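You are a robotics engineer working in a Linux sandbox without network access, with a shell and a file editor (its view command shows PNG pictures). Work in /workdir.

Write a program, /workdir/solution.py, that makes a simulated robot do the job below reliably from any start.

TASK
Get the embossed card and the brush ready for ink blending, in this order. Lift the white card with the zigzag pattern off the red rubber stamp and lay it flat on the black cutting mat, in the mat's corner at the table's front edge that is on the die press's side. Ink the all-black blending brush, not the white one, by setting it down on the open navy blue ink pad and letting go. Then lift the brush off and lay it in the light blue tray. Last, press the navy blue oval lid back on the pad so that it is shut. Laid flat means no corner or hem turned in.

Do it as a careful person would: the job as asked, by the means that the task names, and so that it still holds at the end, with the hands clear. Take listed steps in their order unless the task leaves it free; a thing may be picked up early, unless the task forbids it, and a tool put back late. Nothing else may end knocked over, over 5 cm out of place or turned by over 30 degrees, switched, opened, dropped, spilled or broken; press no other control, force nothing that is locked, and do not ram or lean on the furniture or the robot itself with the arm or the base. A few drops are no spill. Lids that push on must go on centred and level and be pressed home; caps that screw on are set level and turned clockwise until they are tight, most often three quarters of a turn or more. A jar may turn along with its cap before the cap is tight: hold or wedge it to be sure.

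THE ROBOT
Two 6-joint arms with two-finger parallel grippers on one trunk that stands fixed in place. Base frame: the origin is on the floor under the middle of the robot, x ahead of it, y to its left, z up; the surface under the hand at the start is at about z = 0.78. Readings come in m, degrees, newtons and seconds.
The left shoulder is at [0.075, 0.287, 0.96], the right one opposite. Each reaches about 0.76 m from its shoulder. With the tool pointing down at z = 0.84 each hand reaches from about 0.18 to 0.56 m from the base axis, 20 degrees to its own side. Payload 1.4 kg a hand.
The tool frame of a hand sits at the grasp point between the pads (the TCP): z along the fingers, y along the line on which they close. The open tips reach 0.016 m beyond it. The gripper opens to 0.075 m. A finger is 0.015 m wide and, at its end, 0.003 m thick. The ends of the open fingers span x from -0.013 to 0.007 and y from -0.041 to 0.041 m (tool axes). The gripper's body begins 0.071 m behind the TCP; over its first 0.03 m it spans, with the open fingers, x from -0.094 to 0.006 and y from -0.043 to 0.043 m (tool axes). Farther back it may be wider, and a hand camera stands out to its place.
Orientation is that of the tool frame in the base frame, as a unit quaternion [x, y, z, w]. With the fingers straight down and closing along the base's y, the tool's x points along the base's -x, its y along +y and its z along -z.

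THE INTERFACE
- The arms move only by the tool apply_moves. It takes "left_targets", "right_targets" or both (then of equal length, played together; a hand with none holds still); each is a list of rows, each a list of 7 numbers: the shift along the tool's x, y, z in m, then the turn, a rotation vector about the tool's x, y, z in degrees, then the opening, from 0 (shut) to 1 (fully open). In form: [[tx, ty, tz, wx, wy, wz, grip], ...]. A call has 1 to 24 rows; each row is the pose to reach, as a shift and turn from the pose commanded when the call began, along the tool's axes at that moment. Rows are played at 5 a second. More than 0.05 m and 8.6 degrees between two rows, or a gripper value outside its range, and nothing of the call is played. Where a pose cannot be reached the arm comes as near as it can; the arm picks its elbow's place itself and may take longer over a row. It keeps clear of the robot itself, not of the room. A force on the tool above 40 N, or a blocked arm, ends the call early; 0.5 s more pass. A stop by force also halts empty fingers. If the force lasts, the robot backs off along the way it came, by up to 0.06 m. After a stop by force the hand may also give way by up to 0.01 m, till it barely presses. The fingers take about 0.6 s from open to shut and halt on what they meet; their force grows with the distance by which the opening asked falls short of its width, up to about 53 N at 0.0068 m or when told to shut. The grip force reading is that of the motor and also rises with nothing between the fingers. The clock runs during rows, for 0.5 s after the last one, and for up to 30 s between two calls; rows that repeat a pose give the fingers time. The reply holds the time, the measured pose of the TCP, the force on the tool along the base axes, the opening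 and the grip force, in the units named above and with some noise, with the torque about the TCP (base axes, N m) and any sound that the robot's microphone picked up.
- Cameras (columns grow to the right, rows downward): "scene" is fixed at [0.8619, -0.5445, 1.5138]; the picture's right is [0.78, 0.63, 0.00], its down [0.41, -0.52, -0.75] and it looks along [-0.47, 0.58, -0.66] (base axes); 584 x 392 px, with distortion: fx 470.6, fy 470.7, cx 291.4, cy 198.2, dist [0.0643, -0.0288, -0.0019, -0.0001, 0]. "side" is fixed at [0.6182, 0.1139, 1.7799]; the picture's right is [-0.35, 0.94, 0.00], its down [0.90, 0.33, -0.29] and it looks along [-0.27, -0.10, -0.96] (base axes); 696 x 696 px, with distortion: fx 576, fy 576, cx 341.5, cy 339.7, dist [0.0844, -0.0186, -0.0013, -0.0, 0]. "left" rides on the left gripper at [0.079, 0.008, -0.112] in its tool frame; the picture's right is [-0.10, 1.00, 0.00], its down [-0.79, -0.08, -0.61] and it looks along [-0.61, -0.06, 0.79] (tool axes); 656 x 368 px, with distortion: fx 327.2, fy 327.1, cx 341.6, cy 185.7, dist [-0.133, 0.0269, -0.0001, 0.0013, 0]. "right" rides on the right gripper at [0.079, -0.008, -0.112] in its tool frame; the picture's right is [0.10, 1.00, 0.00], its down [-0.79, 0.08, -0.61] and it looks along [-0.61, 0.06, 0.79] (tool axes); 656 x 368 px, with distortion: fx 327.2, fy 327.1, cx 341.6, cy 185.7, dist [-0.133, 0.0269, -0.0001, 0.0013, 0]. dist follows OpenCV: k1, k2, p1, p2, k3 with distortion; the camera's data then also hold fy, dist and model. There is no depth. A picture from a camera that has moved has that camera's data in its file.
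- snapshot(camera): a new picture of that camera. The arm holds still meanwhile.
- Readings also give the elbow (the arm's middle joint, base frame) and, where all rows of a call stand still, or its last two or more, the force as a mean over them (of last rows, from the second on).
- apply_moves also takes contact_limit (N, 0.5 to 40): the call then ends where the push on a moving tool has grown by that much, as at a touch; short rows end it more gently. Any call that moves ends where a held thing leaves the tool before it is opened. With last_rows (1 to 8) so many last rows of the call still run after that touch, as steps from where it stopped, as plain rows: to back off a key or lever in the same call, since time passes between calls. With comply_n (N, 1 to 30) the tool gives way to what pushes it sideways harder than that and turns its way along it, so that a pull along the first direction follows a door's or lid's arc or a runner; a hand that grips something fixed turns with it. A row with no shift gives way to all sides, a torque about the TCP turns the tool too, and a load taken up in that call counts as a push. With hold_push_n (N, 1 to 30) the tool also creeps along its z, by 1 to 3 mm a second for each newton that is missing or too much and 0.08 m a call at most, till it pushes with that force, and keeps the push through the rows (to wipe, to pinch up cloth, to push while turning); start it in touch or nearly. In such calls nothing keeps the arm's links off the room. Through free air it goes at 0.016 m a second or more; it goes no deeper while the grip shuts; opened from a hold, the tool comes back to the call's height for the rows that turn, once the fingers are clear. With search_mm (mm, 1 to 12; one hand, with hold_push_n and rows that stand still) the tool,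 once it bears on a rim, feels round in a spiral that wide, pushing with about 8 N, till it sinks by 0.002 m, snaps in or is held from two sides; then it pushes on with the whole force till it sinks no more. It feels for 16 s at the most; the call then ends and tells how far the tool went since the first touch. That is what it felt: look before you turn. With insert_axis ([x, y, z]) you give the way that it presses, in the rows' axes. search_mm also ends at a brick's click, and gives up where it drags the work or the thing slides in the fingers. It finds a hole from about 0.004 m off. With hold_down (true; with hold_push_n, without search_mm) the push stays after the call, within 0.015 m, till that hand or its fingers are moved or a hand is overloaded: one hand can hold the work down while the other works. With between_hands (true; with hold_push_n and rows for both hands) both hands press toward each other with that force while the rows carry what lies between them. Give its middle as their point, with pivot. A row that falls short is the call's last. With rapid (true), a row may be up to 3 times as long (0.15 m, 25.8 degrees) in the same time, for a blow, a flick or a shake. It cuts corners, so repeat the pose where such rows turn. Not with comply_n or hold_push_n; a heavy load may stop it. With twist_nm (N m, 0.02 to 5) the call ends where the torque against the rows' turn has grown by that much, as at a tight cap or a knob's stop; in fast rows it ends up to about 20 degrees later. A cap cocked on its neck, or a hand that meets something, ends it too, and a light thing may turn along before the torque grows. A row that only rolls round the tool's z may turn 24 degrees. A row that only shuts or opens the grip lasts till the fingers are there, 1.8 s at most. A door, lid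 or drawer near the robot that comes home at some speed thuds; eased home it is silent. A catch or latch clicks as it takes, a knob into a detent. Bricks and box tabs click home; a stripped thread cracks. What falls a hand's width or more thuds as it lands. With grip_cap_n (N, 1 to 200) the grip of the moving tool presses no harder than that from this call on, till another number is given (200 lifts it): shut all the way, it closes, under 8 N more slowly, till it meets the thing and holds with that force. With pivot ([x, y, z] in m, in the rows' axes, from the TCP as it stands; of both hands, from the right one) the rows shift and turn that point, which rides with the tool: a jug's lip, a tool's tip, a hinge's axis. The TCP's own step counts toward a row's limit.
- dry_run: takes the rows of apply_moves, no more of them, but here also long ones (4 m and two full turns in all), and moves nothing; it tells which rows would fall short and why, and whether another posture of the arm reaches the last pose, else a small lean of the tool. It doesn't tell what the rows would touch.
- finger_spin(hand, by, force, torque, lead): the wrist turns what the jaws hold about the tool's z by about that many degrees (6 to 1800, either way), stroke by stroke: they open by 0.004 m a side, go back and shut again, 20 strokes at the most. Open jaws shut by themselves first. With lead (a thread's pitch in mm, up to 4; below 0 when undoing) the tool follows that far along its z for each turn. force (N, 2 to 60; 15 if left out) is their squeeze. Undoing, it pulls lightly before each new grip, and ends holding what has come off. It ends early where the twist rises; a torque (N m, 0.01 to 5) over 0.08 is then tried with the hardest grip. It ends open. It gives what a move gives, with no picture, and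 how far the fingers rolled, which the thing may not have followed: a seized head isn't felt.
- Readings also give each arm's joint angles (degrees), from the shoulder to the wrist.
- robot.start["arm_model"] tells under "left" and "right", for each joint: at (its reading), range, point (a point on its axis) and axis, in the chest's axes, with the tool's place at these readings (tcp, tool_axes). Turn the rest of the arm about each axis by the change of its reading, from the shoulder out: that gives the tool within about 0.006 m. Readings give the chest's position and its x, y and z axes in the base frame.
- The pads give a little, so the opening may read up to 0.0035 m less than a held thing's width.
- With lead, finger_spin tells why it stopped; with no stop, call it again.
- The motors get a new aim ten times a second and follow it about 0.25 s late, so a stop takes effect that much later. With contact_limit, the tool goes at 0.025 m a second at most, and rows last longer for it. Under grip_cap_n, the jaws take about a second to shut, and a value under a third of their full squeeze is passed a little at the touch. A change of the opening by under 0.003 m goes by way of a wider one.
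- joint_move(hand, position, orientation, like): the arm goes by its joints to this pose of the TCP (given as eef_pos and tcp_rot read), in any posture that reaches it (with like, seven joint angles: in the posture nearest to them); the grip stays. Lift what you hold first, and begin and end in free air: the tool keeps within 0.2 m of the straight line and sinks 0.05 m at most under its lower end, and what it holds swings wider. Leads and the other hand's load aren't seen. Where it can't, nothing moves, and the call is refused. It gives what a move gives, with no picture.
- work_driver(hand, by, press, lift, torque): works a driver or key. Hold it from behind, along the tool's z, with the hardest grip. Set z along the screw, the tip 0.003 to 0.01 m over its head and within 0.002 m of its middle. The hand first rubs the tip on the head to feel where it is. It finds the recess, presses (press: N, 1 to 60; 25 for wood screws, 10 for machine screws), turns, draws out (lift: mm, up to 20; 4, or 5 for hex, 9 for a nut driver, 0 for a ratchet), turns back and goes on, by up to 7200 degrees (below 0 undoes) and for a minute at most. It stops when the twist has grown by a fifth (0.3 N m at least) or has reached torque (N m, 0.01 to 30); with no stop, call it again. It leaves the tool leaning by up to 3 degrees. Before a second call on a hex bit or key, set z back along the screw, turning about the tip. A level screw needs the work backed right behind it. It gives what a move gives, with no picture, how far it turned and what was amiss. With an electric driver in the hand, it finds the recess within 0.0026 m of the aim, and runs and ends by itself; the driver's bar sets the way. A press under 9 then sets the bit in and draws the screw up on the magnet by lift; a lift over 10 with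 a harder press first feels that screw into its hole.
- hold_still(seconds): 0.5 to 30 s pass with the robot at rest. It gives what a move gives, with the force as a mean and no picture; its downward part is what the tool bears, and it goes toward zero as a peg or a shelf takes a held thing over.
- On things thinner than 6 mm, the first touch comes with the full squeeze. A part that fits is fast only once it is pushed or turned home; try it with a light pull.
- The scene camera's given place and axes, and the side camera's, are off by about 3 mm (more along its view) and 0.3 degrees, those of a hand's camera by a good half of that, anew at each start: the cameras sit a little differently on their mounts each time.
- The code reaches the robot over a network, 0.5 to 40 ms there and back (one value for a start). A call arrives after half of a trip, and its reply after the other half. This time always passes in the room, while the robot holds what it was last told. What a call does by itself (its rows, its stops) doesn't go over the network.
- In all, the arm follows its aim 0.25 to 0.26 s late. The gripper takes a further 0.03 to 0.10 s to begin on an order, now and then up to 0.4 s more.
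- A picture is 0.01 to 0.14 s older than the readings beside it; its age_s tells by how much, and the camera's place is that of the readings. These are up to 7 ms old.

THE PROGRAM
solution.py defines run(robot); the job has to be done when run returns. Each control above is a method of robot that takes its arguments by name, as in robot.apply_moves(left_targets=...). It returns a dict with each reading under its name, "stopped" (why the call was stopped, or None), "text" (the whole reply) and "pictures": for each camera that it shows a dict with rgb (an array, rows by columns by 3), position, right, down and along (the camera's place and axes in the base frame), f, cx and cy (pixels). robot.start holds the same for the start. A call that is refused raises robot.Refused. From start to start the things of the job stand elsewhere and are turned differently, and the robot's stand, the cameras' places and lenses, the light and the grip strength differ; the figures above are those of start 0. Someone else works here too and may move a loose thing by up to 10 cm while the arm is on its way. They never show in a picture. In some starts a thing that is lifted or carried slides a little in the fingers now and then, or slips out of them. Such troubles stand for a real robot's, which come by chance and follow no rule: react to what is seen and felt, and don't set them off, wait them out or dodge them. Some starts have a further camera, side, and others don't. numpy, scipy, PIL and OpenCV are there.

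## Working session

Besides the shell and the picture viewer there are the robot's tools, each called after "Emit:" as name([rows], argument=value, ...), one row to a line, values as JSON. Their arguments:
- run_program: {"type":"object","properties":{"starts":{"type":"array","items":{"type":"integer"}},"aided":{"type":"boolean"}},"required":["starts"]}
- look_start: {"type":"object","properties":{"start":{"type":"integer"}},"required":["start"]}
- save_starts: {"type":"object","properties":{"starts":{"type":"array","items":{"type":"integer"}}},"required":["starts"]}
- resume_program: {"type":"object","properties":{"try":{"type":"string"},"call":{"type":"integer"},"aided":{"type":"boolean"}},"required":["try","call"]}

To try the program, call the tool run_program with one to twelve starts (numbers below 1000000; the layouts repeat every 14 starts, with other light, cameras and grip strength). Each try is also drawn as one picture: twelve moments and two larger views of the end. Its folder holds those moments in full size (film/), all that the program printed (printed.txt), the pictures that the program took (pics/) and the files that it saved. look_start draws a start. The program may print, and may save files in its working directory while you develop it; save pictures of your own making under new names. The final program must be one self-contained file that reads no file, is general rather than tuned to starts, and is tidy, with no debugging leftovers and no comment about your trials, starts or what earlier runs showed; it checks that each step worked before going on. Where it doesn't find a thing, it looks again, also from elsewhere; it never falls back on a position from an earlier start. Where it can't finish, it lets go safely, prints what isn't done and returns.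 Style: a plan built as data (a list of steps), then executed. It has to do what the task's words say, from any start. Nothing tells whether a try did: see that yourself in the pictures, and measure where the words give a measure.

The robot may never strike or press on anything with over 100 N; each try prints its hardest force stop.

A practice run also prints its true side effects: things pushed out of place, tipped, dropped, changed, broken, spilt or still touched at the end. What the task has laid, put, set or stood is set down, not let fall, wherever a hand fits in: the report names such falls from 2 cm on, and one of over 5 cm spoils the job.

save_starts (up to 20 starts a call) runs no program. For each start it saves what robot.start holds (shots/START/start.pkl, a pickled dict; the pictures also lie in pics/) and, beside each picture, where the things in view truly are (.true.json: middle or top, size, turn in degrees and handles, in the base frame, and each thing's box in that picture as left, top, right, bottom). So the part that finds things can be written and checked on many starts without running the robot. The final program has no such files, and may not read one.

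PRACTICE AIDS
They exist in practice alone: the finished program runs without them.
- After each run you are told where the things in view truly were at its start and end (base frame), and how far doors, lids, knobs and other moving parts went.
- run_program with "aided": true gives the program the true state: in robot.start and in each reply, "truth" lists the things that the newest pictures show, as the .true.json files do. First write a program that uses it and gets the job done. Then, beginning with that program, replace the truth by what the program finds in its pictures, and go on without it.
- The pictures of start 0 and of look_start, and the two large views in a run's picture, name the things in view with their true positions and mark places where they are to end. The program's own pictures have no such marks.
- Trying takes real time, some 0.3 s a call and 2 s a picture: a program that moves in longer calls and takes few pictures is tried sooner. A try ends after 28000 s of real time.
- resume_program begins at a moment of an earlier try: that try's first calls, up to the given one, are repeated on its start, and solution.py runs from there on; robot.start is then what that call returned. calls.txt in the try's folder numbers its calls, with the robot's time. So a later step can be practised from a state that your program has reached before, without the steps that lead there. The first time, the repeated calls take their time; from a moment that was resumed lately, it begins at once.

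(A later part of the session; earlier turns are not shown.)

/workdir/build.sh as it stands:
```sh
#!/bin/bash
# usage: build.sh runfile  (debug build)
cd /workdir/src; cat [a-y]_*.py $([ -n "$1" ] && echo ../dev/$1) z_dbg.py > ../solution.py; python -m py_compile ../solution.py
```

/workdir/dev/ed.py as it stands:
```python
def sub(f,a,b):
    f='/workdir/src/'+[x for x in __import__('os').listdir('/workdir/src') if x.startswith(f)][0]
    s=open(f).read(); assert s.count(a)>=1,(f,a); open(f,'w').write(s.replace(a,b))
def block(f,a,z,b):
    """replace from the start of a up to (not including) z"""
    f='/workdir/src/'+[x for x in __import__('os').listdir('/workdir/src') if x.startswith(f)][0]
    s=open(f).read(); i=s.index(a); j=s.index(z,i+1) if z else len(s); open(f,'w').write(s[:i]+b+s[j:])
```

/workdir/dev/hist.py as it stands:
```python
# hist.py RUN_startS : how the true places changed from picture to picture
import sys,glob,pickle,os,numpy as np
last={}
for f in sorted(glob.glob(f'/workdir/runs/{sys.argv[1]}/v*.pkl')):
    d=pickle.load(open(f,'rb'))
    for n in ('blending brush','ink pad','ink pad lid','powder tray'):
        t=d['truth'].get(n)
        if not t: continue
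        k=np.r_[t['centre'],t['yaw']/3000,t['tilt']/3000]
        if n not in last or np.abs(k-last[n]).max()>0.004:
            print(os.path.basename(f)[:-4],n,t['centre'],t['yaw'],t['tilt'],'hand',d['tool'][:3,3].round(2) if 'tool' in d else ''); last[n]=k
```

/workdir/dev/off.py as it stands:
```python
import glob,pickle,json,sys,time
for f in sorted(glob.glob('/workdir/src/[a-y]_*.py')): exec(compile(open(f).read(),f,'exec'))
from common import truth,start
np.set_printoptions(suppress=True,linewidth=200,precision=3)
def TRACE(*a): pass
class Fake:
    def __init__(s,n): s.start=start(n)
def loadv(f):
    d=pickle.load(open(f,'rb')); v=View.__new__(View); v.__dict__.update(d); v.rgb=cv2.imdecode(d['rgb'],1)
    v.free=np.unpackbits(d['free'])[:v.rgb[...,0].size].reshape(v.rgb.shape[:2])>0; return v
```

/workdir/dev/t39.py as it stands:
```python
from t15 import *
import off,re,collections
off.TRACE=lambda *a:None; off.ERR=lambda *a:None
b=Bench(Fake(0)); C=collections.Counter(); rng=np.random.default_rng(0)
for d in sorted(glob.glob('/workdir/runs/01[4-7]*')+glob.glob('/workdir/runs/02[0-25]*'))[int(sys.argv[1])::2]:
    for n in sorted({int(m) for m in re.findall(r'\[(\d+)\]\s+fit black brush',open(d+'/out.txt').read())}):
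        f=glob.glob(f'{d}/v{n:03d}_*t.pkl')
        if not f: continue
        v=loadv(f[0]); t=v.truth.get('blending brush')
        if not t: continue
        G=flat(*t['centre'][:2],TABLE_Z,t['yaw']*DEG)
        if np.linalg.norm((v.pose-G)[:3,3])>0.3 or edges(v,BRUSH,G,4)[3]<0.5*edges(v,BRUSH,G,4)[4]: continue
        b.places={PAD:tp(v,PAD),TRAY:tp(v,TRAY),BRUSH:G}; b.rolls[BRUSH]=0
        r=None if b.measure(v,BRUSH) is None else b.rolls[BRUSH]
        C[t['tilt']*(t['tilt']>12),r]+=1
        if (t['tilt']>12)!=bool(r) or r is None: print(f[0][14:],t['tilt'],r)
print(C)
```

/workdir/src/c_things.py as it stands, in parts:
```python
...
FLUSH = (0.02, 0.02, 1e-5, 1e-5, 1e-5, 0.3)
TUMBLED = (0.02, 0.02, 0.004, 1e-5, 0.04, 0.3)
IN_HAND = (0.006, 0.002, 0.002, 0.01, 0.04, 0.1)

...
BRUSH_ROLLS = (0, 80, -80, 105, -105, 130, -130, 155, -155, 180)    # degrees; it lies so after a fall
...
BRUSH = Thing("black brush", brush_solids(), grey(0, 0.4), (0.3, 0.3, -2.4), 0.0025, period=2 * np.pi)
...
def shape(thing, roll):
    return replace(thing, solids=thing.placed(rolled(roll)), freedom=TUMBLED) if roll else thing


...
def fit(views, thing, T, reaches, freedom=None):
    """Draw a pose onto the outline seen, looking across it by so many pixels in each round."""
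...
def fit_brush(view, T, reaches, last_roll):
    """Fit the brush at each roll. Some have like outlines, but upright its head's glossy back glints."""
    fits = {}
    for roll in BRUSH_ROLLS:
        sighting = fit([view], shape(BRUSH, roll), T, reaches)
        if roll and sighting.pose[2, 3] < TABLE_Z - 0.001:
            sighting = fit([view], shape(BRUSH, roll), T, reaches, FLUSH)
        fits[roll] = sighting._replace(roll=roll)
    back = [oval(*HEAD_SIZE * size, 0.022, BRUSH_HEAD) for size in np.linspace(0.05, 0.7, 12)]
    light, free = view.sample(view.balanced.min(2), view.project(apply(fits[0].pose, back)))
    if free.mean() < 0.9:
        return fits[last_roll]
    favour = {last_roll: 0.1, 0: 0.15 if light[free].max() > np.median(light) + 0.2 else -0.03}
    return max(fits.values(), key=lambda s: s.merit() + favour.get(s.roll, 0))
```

```bash
cd /workdir/dev; python hist.py 027_start13; grep -nE 'STEP|FAILED|DROPPED|STAG|grasp [lr]' ../runs/027_start13/out.txt | sed -E 's/ +/ /g' | cut -c1-100 | head -32;  tail -32 ../runs/027_start13/out.txt | sed -E 's/ +/ /g' | cut -c1-130; echo; tail -16 ../runs/027_start7/out.txt | sed -E 's/ +/ /g' | cut -c1-130;  python hist.py 027_start7 | grep 'pad'; echo; grep -B12 -m1 'FAILED.*stopped\|stopped in' ../runs/027_start3/out.txt | sed -E 's/ +/ /g' | cut -c1-130; python hist.py 027_start6 | grep brush
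```

```text
v004_scene blending brush [0.332, 0.039, 0.792] 176.0 0 hand 
v004_scene ink pad [0.39, -0.067, 0.787] 116.0 0 hand 
v004_scene ink pad lid [0.26, -0.1, 0.786] -90.0 0 hand 
v004_scene powder tray [0.289, -0.332, 0.791] -130.0 0 hand 
v053_right blending brush [0.353, -0.093, 0.792] 124.0 179 hand [ 0.38 -0.05  0.9 ]
v096_right blending brush [0.337, -0.057, 0.792] 93.0 137 hand [ 0.35 -0.08  0.9 ]
v096_right ink pad [0.385, -0.072, 0.787] 114.0 0 hand [ 0.35 -0.08  0.9 ]
v137_left blending brush [0.329, -0.059, 0.792] 84.0 137 hand [0.37 0.03 0.89]
v137_left ink pad [0.383, -0.081, 0.787] 115.0 0 hand [0.37 0.03 0.89]
v165_left blending brush [0.337, 0.063, 0.793] 95.0 77 hand [0.36 0.14 0.9 ]
v165_left ink pad [0.377, -0.082, 0.787] 116.0 0 hand [0.36 0.14 0.9 ]
v193_left blending brush [0.341, 0.067, 0.792] 95.0 0 hand [0.37 0.14 0.9 ]
v217_right blending brush [0.321, -0.129, 0.828] 114.0 1 hand [ 0.32 -0.11  0.84]
v221_right blending brush [0.389, -0.11, 0.812] 115.0 10 hand [ 0.39 -0.1   0.83]
v224_right blending brush [0.39, -0.109, 0.803] 115.0 10 hand [ 0.39 -0.1   0.82]
v256_right blending brush [0.366, -0.299, 0.803] 90.0 12 hand [ 0.3  -0.3   0.89]
v280_right blending brush [0.366, -0.345, 0.835] 81.0 20 hand [ 0.37 -0.34  0.84]
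v280_right powder tray [0.272, -0.332, 0.811] -158.0 3 hand [ 0.37 -0.34  0.84]
v283_right blending brush [0.355, -0.35, 0.854] 74.0 17 hand [ 0.36 -0.34  0.86]
v283_right powder tray [0.266, -0.335, 0.822] -161.0 11 hand [ 0.36 -0.34  0.86]
v295_right blending brush [0.376, -0.296, 0.803] 91.0 9 hand [ 0.3 -0.3  0.9]
v295_right powder tray [0.281, -0.304, 0.791] -146.0 0 hand [ 0.3 -0.3  0.9]
v313_right blending brush [0.367, -0.346, 0.829] 73.0 11 hand [ 0.37 -0.34  0.84]
v313_right powder tray [0.277, -0.311, 0.813] -172.0 4 hand [ 0.37 -0.34  0.84]
v316_right blending brush [0.34, -0.347, 0.846] 67.0 4 hand [ 0.34 -0.34  0.86]
v316_right powder tray [0.255, -0.306, 0.821] -176.0 9 hand [ 0.34 -0.34  0.86]
v329_right blending brush [0.375, -0.296, 0.803] 84.0 9 hand [ 0.27 -0.34  0.9 ]
v329_right powder tray [0.278, -0.283, 0.791] -158.0 0 hand [ 0.27 -0.34  0.9 ]
v346_right blending brush [0.349, -0.345, 0.831] -123.0 8 hand [ 0.35 -0.35  0.84]
v346_right powder tray [0.425, -0.408, 0.81] -9.0 7 hand [ 0.35 -0.35  0.84]
v349_right blending brush [0.279, -0.307, 0.833] -123.0 8 hand [ 0.28 -0.31  0.84]
v349_right powder tray [0.356, -0.369, 0.812] -9.0 6 hand [ 0.28 -0.31  0.84]
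v364_right blending brush [0.375, -0.298, 0.803] 76.0 9 hand [ 0.26 -0.31  0.9 ]
v364_right powder tray [0.278, -0.27, 0.791] -164.0 0 hand [ 0.26 -0.31  0.9 ]
v383_right blending brush [0.337, -0.339, 0.831] -138.0 7 hand [ 0.33 -0.34  0.84]
v383_right powder tray [0.395, -0.419, 0.811] -22.0 7 hand [ 0.33 -0.34  0.84]
v386_right blending brush [0.278, -0.285, 0.833] -137.0 7 hand [ 0.27 -0.29  0.84]
v386_right powder tray [0.336, -0.365, 0.812] -21.0 7 hand [ 0.27 -0.29  0.84]
v401_right blending brush [0.373, -0.304, 0.801] 62.0 8 hand [ 0.25 -0.29  0.9 ]
v401_right powder tray [0.28, -0.256, 0.791] -173.0 0 hand [ 0.25 -0.29  0.9 ]
v421_right blending brush [0.33, -0.332, 0.832] -144.0 12 hand [ 0.32 -0.34  0.84]
v421_right ink pad lid [0.292, -0.021, 0.786] -10.0 0 hand [ 0.32 -0.34  0.84]
v421_right powder tray [0.375, -0.426, 0.82] -30.0 4 hand [ 0.32 -0.34  0.84]
v424_right blending brush [0.277, -0.273, 0.833] -143.0 12 hand [ 0.27 -0.28  0.84]
v424_right powder tray [0.323, -0.367, 0.821] -29.0 4 hand [ 0.27 -0.28  0.84]
v439_right blending brush [0.372, -0.304, 0.802] 51.0 8 hand [ 0.25 -0.28  0.89]
v439_right powder tray [0.297, -0.23, 0.791] 170.0 0 hand [ 0.25 -0.28  0.89]
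v455_right blending brush [0.327, -0.317, 0.836] 24.0 10 hand [ 0.34 -0.31  0.84]
v455_right powder tray [0.291, -0.225, 0.829] 145.0 3 hand [ 0.34 -0.31  0.84]
v458_right blending brush [0.287, -0.199, 0.851] 26.0 86 hand [ 0.29 -0.19  0.84]
v458_right powder tray [0.269, -0.096, 0.824] 132.0 6 hand [ 0.29 -0.19  0.84]
v461_right blending brush [0.294, -0.255, 0.848] 28.0 81 hand [ 0.3  -0.25  0.84]
v461_right powder tray [0.271, -0.152, 0.826] 133.0 3 hand [ 0.3  -0.25  0.84]
v473_right blending brush [0.38, -0.307, 0.792] 49.0 0 hand [ 0.26 -0.24  0.9 ]
v473_right powder tray [0.324, -0.21, 0.791] 152.0 0 hand [ 0.26 -0.24  0.9 ]
v488_right blending brush [0.324, -0.31, 0.826] 17.0 89 hand [ 0.33 -0.3   0.84]
v488_right powder tray [0.344, -0.198, 0.828] 110.0 2 hand [ 0.33 -0.3   0.84]
v491_right blending brush [0.3, -0.255, 0.828] -39.0 90 hand [ 0.31 -0.26  0.84]
v491_right powder tray [0.404, -0.209, 0.829] 54.0 1 hand [ 0.31 -0.26  0.84]
v494_right blending brush [0.4, -0.131, 0.83] -43.0 89 hand [ 0.41 -0.13  0.84]
v494_right powder tray [0.506, -0.092, 0.834] 50.0 5 hand [ 0.41 -0.13  0.84]
v497_right blending brush [0.354, -0.192, 0.826] -42.0 90 hand [ 0.37 -0.19  0.84]
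v497_right powder tray [0.46, -0.152, 0.827] 50.0 3 hand [ 0.37 -0.19  0.84]
1:[0] STEP find the cutti 0.0
4:[4] STEP find the die p 8.1
5:[6] STEP set the black 8.1
18:[14] grasp right 0.0 6.0 True [ 0. 0. -1.] 1.0
38:[46] DROPPED [ 0.324 -0.098 0.838]
39:[46] FAILED staged drop
40:[51] STEP set the black 69.1
41:[51] grasp right 0.0 6.0 True [ 0. 0. -1.] 1.0
49:[55] FAILED the black brush needs another grasp than was planned
50:[55] STEP set the black 72.3
51:[55] grasp right 3.22 6.0 True [ 0. 0.34 -0.94] -1.0
76:[96] grasp right 0.3 6.0 True [ 0. 0. -1.] -1.0
81:[100] FAILED the black brush needs another grasp than was planned
82:[100] STEP set the black 139.5
83:[100] grasp left 3.2 6.0 True [-0.24 0.24 -0.94] 1.0
101:[133] FAILED the fingers missed the black brush
102:[135] STEP set the black 195.2
103:[135] grasp left 3.27 6.0 True [-0.24 0.24 -0.94] 1.0
121:[165] grasp left 2.0 6.0 True [-0.24 0.24 -0.94] 1.0
139:[193] grasp right 0.41 6.0 True [ 0. 0. -1.] -1.0
170:[230] STEP lay the brush 326.4
171:[230] grasp right 0.0 6.0 True [ 0. 0. -1.] 1.0
185:[249] DROPPED [ 0.365 -0.283 0.839]
186:[249] FAILED staged drop
187:[254] STEP lay the brush 367.9
188:[254] grasp right 0.0 6.0 True [ 0. 0. -1.] 1.0
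211:[283] FAILED the tray is not to be seen past the hand
215:[293] STEP lay the brush 414.4
216:[293] grasp right 0.0 6.0 True [ 0. 0. -1.] 1.0
236:[316] FAILED the tray is not to be seen past the hand
240:[326] STEP lay the brush 451.4
241:[326] grasp right 0.0 6.0 True [ 0. 0. -1.] 1.0
[471] grasp right 0.3 6.0 True [ 0. 0. -1.] -1.0
[473] look right [ 0.2645 -0.2383 0.8954]
[473] fit tray 0 0.46 0.73 at [ 0.323 -0.207 0.782] -27 ERR [-1.2 2.6 2.3] 0.7 tilt 0/0
[473] fit tray 0 0.9 0.72 at [ 0.325 -0.207 0.78 ] 151 ERR [1.5 2.8 0. ] -0.9 tilt 0/0
[475] look right [ 0.3476 -0.3289 0.8965]
[475] fit black brush 0 0.92 1.0 at [ 0.38 -0.306 0.779] 48 ERR [ 0.3 0.5 -1. ] -0.7 tilt 0/0
[478] settle 0 [ 0.3876 -0.2983 0.825 ] [1.2 0.7 1.9] [0. 0. 0.] [-1.5, -0.2, 2.2]
[479] look right [ 0.3864 -0.2989 0.8231]
[479] fit black brush 0 0.89 0.75 at [ 0.381 -0.306 0.779] 48 ERR [ 1.1 1.3 -1.1] -0.7 tilt 0/0
[480] settle 0 [ 0.3884 -0.2974 0.8179] [0.5 0.8 0.8] [0. 0. 0.] [0.8, -0.9, 1.6]
[481] settle 0 [ 0.3884 -0.2974 0.8109] [-0.6 0.5 0.6] [0. 0. 0.] [0.5, -1.0, 2.7]
[482] settle 0 [ 0.3884 -0.2974 0.8049] [ 0.1 0.2 -0.5] [0. 0. 0.] [0.0, -1.2, 1.5]
[483] width 0.0149
[484] settle 0 [ 0.3884 -0.2974 0.8169] [0.6 0.3 2.7] [0.4 0.2 2.7] [1.3, -0.3, -4.3]
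[485] settle 0 [ 0.3884 -0.2974 0.842 ] [ 0.1 -0.1 3.4] [0. 0. 0.] [0.0, -0.2, -2.5]
[488] look right [ 0.3327 -0.2998 0.8386]
[488] in hand 0.93 at [ 0.322 -0.303 0.812] 25 ERR [-2. 7.5 -1.7] 7.7 tilt 1/89 change [-0.1 0.7 0.4 0. 0.3 -6.3]
[488] fit tray 0 0.03 0.64 at [ 0.335 -0.192 0.78 ] -50 ERR [ -8.7 6.1 -36.9] 19.6 tilt 0/2
[488] fit tray 0 0.49 0.6 at [ 0.361 -0.184 0.78 ] 109 ERR [ 16.7 13.7 -36.6] -1.4 tilt 0/2
[491] look right [ 0.3144 -0.2566 0.8407]
[491] in hand 0.93 at [ 0.305 -0.249 0.814] -32 ERR [ 5.9 5.7 -2. ] 7.0 tilt 4/90 change [ 0.2 -0.2 0.6 0.1 1.3 -0.4]
[491] fit tray 0 0.0 0.35 at [ 0.361 -0.184 0.78 ] -71 ERR [-43.3 24.7 -38. ] 54.6 tilt 0/1
[494] look right [ 0.4125 -0.1302 0.8436]
[494] in hand 0.86 at [ 0.403 -0.121 0.817] -34 ERR [ 3.3 9.9 -1.3] 8.8 tilt 1/89 change [ 2.5 0.2 -0.5 -0.1 -0.7 -0.2]
[494] fit tray 0 0.0 0.45 at [ 0.361 -0.184 0.78 ] -71 ERR [-145.3 -92.3 -43. ] 58.6 tilt 0/5
[497] look right [ 0.3675 -0.1915 0.8397]
[497] in hand 0.89 at [ 0.358 -0.183 0.813] -35 ERR [ 4.3 9. -1. ] 7.5 tilt 2/90 change [-0.7 -0.2 0.2 0.1 0.8 0.4]
[497] fit tray 0 0.0 0.51 at [ 0.361 -0.184 0.78 ] -71 ERR [-99.3 -32.3 -36. ] 58.6 tilt 0/3
[497] FAILED the tray is not to be seen past the hand
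[504] settle 2 [ 0.3884 -0.2974 0.8049] [-0.4 0.8 -1.6] [-0.4 3.6 -5.3] [0.4, -0.6, 6.0]
[506] settle 0 [ 0.3889 -0.2976 0.8142] [-0.6 -0. 1.1] [-0.4 -0. 1.1] [0.3, 0.1, -2.3]
[507] settle 0 [ 0.3889 -0.2976 0.8372] [-0.2 0.3 1.4] [-0.2 0.3 1.4] [0.8, 0.5, -2.3]

[427] settle 0 [0.3718 0.0468 0.8083] [-0.7 1.1 -1. ] [0. 0. 0.] [0.7, -0.2, 2.3]
[431] settle 3 [0.3718 0.0468 0.8023] [ 0.2 1.7 -4.8] [ 0. 4.5 -9.2] [3.2, -2.0, 9.1]
[432] width 0.0399
[433] REPLY 619.7 ["left hand out of reach, approached as far as the arm can: row 1 (row 1: the arm can't take that pose from this
[433] FAILED the left arm stopped: out of reach
[436] STEP press the lid 622.9
[436] grasp right 0.17 6.0 True [ 0. 0. -1.] 1.0
[441] look right [0.3403 0.0535 0.8981]
[441] fit lid 0 0.73 1.0 at [0.368 0.053 0.782] 168 ERR [ 2.1 0.9 -3. ] -3.7 tilt 0/8
[445] settle 1 [0.3681 0.0529 0.821 ] [ 1. -0.3 0.6] [ 1.4 -0.9 0.7] [-1.4, -1.2, 0.4]
[446] look right [0.3671 0.0532 0.8204]
[446] fit lid 0 0.82 1.0 at [0.368 0.053 0.783] 168 ERR [ 2.1 1. -1.9] -4.3 tilt 0/8
[447] settle 0 [0.3681 0.053 0.8151] [-0.6 -0.2 -1. ] [0. 0. 0.] [-3.3, -2.0, 2.1]
[449] settle 1 [0.3681 0.053 0.8081] [ 0.1 0.1 -2.2] [ 0.2 0.3 -4.8] [-3.5, -4.2, 2.2]
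[453] settle 3 [0.3681 0.053 0.8021] [-0.4 1.3 -7.5] [ -2.3 3.7 -10.4] [3.5, 2.5, 9.4]
[453] FAILED a finger came down on the lid
v004_scene ink pad [0.381, -0.006, 0.787] -3.0 0 hand 
v004_scene ink pad lid [0.26, -0.1, 0.786] -90.0 0 hand 
v336_left ink pad lid [0.37, 0.052, 0.793] -7.0 13 hand [0.34 0.06 0.89]
v441_right ink pad [0.376, -0.011, 0.787] -2.0 0 hand [0.34 0.05 0.9 ]
v441_right ink pad lid [0.366, 0.052, 0.791] -8.0 8 hand [0.34 0.05 0.9 ]

[20] look left [0.4398 0.1718 0.8917] grid [-0. -0.1 -0.4] [ 0.06 -0.08 -0.14] off [-0.1 -0.4 -0.1 -1.8 -0.3 -1.5] mnt [ 1.3 -0.8 
[22] look left [0.5184 0.1797 0.898 ] grid [0.1 0.2 0. ] [-0.05 0. -0.05] off [-0.1 -0.4 -0.1 -1.9 -0.4 -1.5] mnt [ 1.8 -0.6 -0.2]
[24] look left [0.4771 0.2075 0.8931] grid [ 0.3 -0.3 0.2] [-0.1 -0.04 0.09] off [-0. -0.5 -0.1 -1.8 -0.3 -1.3] mnt [ 2. -0.7 -0.2
[24] mat by hand 0.89 at [ 0.709 -0.098 0.779] -0 ERR [ 3. 4.1 -1. ] -0.0 tilt 0/0
[26] look left [0.3256 0.1984 0.8939]
[26] fit black brush 0 0.73 1.0 at [0.29 0.082 0.779] 49 ERR [ 1.1 -0.1 -1.3] 0.0 tilt 0/0
[29] settle 0 [0.278 0.0728 0.8155] [ 0.3 -1.2 1.3] [0. 0. 0.] [3.5, -0.9, 0.3]
[30] look left [0.2776 0.074 0.8142]
[30] fit black brush 0 0.73 0.67 at [0.29 0.082 0.78 ] 50 ERR [1.5 0.1 0.1] 0.5 tilt 0/0
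[35] settle 4 [0.2784 0.0729 0.8099] [ 0.7 -0.8 0.3] [ 3.5 -4. 6.6] [-1.0, 2.9, 0.1]
[36] settle 0 [0.2784 0.0729 0.8029] [ 0.5 -0.6 -0.5] [0. 0. 0.] [0.7, 0.9, 5.7]
[40] settle 3 [0.2784 0.0729 0.7969] [ 0.4 -0.4 -6.2] [ 1.2 -1.4 -7.7] [-6.0, 8.1, 25.2]
[41] REPLY 53.9 ['stops so far: 1, the hardest at 40 N', 'stopped in row 1 (left hand): the force on the tool passed its limit at 
v004_scene blending brush [0.256, 0.149, 0.792] 39.0 0 hand 
v045_left blending brush [0.25, 0.201, 0.792] 51.0 0 hand [0.27 0.16 0.82]
v079_right blending brush [0.269, 0.08, 0.792] 7.0 137 hand [ 0.5  -0.33  0.9 ]
```

```bash
cd /workdir; grep -h '\] width' runs/01[4-9]*/out.txt runs/02*/out.txt | awk '{print $3}' | sort -n | uniq -c | awk '{printf "%s:%s ", $2, $1}'; echo; cat src/a_head.py
```

```text
0.0:12 0.0057:3 0.0058:39 0.0059:71 0.006:25 0.0061:8 0.0083:1 0.0086:1 0.009:1 0.0094:1 0.0101:1 0.011:1 0.0124:1 0.0131:2 0.0135:1 0.0137:3 0.0138:1 0.0139:2 0.014:1 0.0141:4 0.0144:1 0.0149:1 0.0342:1 0.0399:1 0.067:4 0.0671:15 0.0672:26 0.0673:15 0.0674:1 0.0675:1 0.0676:3 0.0679:1 
"""Lay the card in the mat's corner, ink the black brush, put it in the tray, shut the ink pad.

The fixed cameras give the rough layout. Each arm measures its own reading error against the
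cutting mat's grid, and every grasp and placement is aimed and checked with the hand's camera.
Lengths are in metres and angles in radians, in the base frame, unless a name says otherwise.
"""
from collections import defaultdict
from dataclasses import dataclass, replace
from functools import cached_property, lru_cache
from itertools import chain, combinations, islice, product
from typing import Callable, NamedTuple

import cv2
import numpy as np
from scipy import ndimage
from scipy.optimize import least_squares
from scipy.spatial.transform import Rotation

DEG = np.pi / 180

TABLE_Z = 0.78
MAT_Z = TABLE_Z + 0.002
MAT_SIZE = (0.470, 0.622)
GRID_PITCH = 0.0127
STAND_FRONT, STAND_TOP = 0.15, 0.893    # the slab that the robot's arms stand on

TRAVEL_Z = TABLE_Z + 0.115              # of the TCP, over everything on the table
FULL_OPENING = 0.075
TIP = 0.016                             # how far the fingertips reach beyond the TCP
DOWN = np.diag([-1.0, 1.0, -1.0])       # fingers down, closing along the base's y


class StepFailed(Exception):
    """This attempt at a step did not work; the step may be tried again."""


class NoGrasp(StepFailed):
    """No arm can both take a thing and set it in its place."""


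class TargetUnseen(StepFailed):
    """With a thing in hand, the place where it is to go is not to be seen."""


# ---------------------------------------------------------------------------- geometry

def rot(vector):
    return cv2.Rodrigues(np.asarray(vector, float))[0]


def rot_z(angle):
    return rot([0, 0, angle])


def rotvec(matrix):
    return Rotation.from_matrix(matrix).as_rotvec()


def pose(turn=np.eye(3), place=(0, 0, 0)):
    T = np.eye(4)
    T[:3, :3], T[:3, 3] = turn, place
    return T


def shift(x=0.0, y=0.0, z=0.0):
    return pose(place=(x, y, z))


def flat(x, y, z, yaw):
    return pose(rot_z(yaw), (x, y, z))


def nudge(change):
    return pose(rot(change[3:]), change[:3])


def inverse(T):
    return pose(T[:3, :3].T, -T[:3, :3].T @ T[:3, 3])


def apply(T, points):
    return np.asarray(points, float) @ T[:3, :3].T + T[:3, 3]


def difference(A, B):
    """Shift and turn, along the base's axes, that take pose B to pose A."""
    return np.r_[A[:3, 3] - B[:3, 3], rotvec(A[:3, :3] @ B[:3, :3].T)]


def between(A, B, part):
    step = difference(B, A) * part
    return pose(rot(step[3:]) @ A[:3, :3], A[:3, 3] + step[:3])


def yaw_of(T):
    return np.arctan2(T[1, 0], T[0, 0])


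def wrap(value, period=2 * np.pi):
    return (value + period / 2) % period - period / 2


def apart(A, B):
    return np.linalg.norm(A[:2, 3] - B[:2, 3])


def box(xs, ys, zs):
    return np.array([[x, y, z] for x in xs for y in ys for z in zs], float)
```

```bash
cd /workdir; for d in runs/02[4-7]*; do w=$(grep -h '\] width' $d/out.txt | awk '$3>0.0062 && $3<0.03 || $3<0.005 {printf "%s%s ", $1, $3}'); [ -n "$w" ] && echo $d $w; done; grep -B8 'width 0.0$' runs/027_start7/out.txt runs/027_start13/out.txt -h | sed -E 's/ +/ /g' | cut -c1-120
```

```text
runs/025_start4 [108]0.0 [127]0.0 [147]0.0 [169]0.0 [187]0.0 [208]0.0 [227]0.0
runs/026_start13 [106]0.011 [185]0.0
runs/026_start8 [144]0.0
runs/027_start11 [50]0.0141 [92]0.0141
runs/027_start13 [72]0.0131 [130]0.0 [152]0.0131 [180]0.014 [275]0.0124 [308]0.0083 [341]0.0094 [378]0.009 [416]0.0086 [450]0.0101 [483]0.0149
runs/027_start5 [52]0.0139 [94]0.0137 [128]0.0137 [150]0.0139 [173]0.0137 [204]0.0141
runs/027_start7 [51]0.0138 [81]0.0144 [108]0.0135 [149]0.0 [168]0.0 [193]0.0141
[145] look left [0.355 0.106 0.8163]
[145] fit black brush 180 0.57 0.52 at [0.335 0.113 0.79 ] 167 ERR [-0.3 3.5 9.5] -4.1 tilt 2/179
[145] fit black brush 180 0.56 0.52 at [0.335 0.113 0.79 ] 167 ERR [-0.6 3.8 10. ] -4.2 tilt 2/179
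[145] fit black brush 180 0.58 0.52 at [0.335 0.113 0.79 ] 167 ERR [-0.5 3.7 9.9] -4.2 tilt 2/179
[145] fit black brush 180 0.3 0.38 at [0.313 0.114 0.78 ] 169 ERR [-22.8 4.8 -0. ] -2.4 tilt 0/179
[146] settle 0 [0.3544 0.1127 0.8187] [ 0.6 -0.2 1.2] [0. 0. 0.] [-6.3, -0.1, 0.6]
[147] settle 0 [0.3544 0.1127 0.8117] [-0.4 0.1 0.2] [0. 0. 0.] [-0.6, -0.7, 1.4]
[148] settle 0 [0.3544 0.1127 0.8057] [ 0.9 -0.3 0.6] [0. 0. 0.] [-0.9, -0.7, 1.2]
[149] width 0.0
--
[160] look left [0.3531 0.1058 0.8187]
[160] fit black brush 155 0.59 0.55 at [0.333 0.108 0.788] 169 ERR [-2.1 4.3 7.5] -1.5 tilt 1/179
[160] fit black brush 155 0.6 0.55 at [0.333 0.108 0.787] 170 ERR [-1.9 4.2 7.3] -1.5 tilt 1/179
[160] fit black brush 155 0.6 0.56 at [0.334 0.108 0.787] 170 ERR [-1.7 3.9 7. ] -1.4 tilt 1/179
[160] fit black brush 155 0.5 0.48 at [0.32 0.108 0.78 ] 166 ERR [-15.5 3.8 -0.3] -5.1 tilt 0/179
[162] settle 1 [0.3513 0.1095 0.8176] [ 0.2 -0.8 0.5] [1.1 0.3 0.4] [-3.7, 0.2, 0.5]
[163] settle 0 [0.3513 0.1095 0.8106] [ 0.8 -0.8 -0.7] [0. 0. 0.] [0.2, -1.7, 0.6]
[167] settle 3 [0.3513 0.1095 0.8046] [ 0.4 -1. 1.5] [ 3.6 -3.3 5. ] [-2.0, 0.9, -0.6]
[168] width 0.0
--
[114] look left [0.3727 0.0278 0.899 ]
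[114] fit black brush 130 0.67 1.0 at [ 0.342 -0.059 0.78 ] 91 ERR [ 5.3 -1.6 -0. ] -2.1 tilt 0/137
[117] settle 0 [ 0.3447 -0.0744 0.8175] [ 0.3 -1.3 0.6] [0. 0. 0.] [-5.0, 5.5, 1.6]
[118] look left [ 0.3444 -0.0731 0.8168]
[118] fit black brush 130 0.8 0.7 at [ 0.342 -0.06 0.781] 93 ERR [ 4.5 -1.8 0.6] -0.4 tilt 4/137
[123] settle 4 [ 0.3444 -0.0741 0.812 ] [-0.3 -0.5 -4.7] [ -1.8 -3.9 -10.5] [0.7, -1.0, 3.2]
[125] settle 1 [ 0.3444 -0.0741 0.805 ] [ -0.2 -0.4 -10.6] [ -0.4 -0.8 -10.5] [-1.5, 0.9, 8.1]
[129] settle 3 [ 0.3444 -0.0741 0.799 ] [ -0. 0.8 -16.1] [ -0.1 0.8 -10.5] [1.9, -0.1, 11.4]
[130] width 0.0
```

```bash
cd /workdir/dev; sed -i "s/02\[0-25\]\*/02[0-25-7]*/; s/if (t\['tilt'\]>12)!=bool(r) or r is None: print/if t['tilt']<12 and r!=0: print/; s/if not t: continue/if not t or t['centre'][2]>0.808: continue/" t39.py; (timeout 560 python t39.py 0 | tail -4) & (timeout 560 python t39.py 1 | tail -4); wait
```

```text
Counter({(0, 0): 213, (179, 180): 25, (137, -130): 13, (137, 0): 10, (77, -80): 6, (179, None): 4, (77, 80): 4, (179, 0): 3, (53, -155): 3, (179, 155): 2, (137, 130): 2, (137, None): 2, (77, None): 2, (137, 155): 2, (137, -105): 1, (77, 0): 1})
Counter({(0, 0): 226, (179, 180): 14, (77, 80): 13, (137, -130): 11, (179, 0): 6, (118, -105): 5, (77, None): 5, (77, -80): 4, (118, -80): 4, (179, 155): 4, (137, 130): 4, (137, 0): 3, (77, 0): 3, (77, -130): 2, (77, -105): 2, (137, -155): 2, (77, 105): 2, (137, 105): 2, (137, None): 2, (118, -130): 1, (118, 0): 1, (77, 155): 1, (137, 155): 1})
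```

```bash
cd /workdir/dev; cat > e9.py <<'E'
from ed import *
block('c_','    fits = {}\n','    back = [oval','''    fits = {roll: fit([view], shape(BRUSH, roll), T, reaches)._replace(roll=roll) for roll in BRUSH_ROLLS}
''')
sub('c_','TUMBLED = (0.02, 0.02, 0.004, 1e-5, 0.04, 0.3)\n','')
sub('c_','freedom=TUMBLED','freedom=FLUSH')
E
cp -r ../src ../src_027; python e9.py; cd ..; ./build.sh x_drop.py; cd dev;  (timeout 560 python t39.py 0 | tail -4) & (timeout 560 python t39.py 1 | tail -4); wait
```

```text
Counter({(0, 0): 213, (179, 180): 25, (137, -130): 14, (137, 0): 10, (77, -80): 6, (179, None): 4, (77, 80): 4, (179, 0): 3, (137, None): 3, (53, -155): 3, (179, 155): 2, (77, None): 2, (137, -105): 1, (137, 130): 1, (77, 0): 1, (137, 155): 1})
Counter({(0, 0): 226, (179, 180): 14, (77, 80): 13, (137, -130): 11, (77, -80): 6, (118, -80): 6, (77, None): 5, (179, 0): 5, (137, 130): 4, (77, 105): 3, (179, 155): 3, (137, 0): 3, (77, 0): 3, (137, -155): 2, (118, -105): 2, (137, 105): 2, (137, None): 2, (77, -105): 1, (77, -130): 1, (118, None): 1, (118, -130): 1, (118, 0): 1, (179, None): 1, (137, 155): 1, (179, -155): 1})
```

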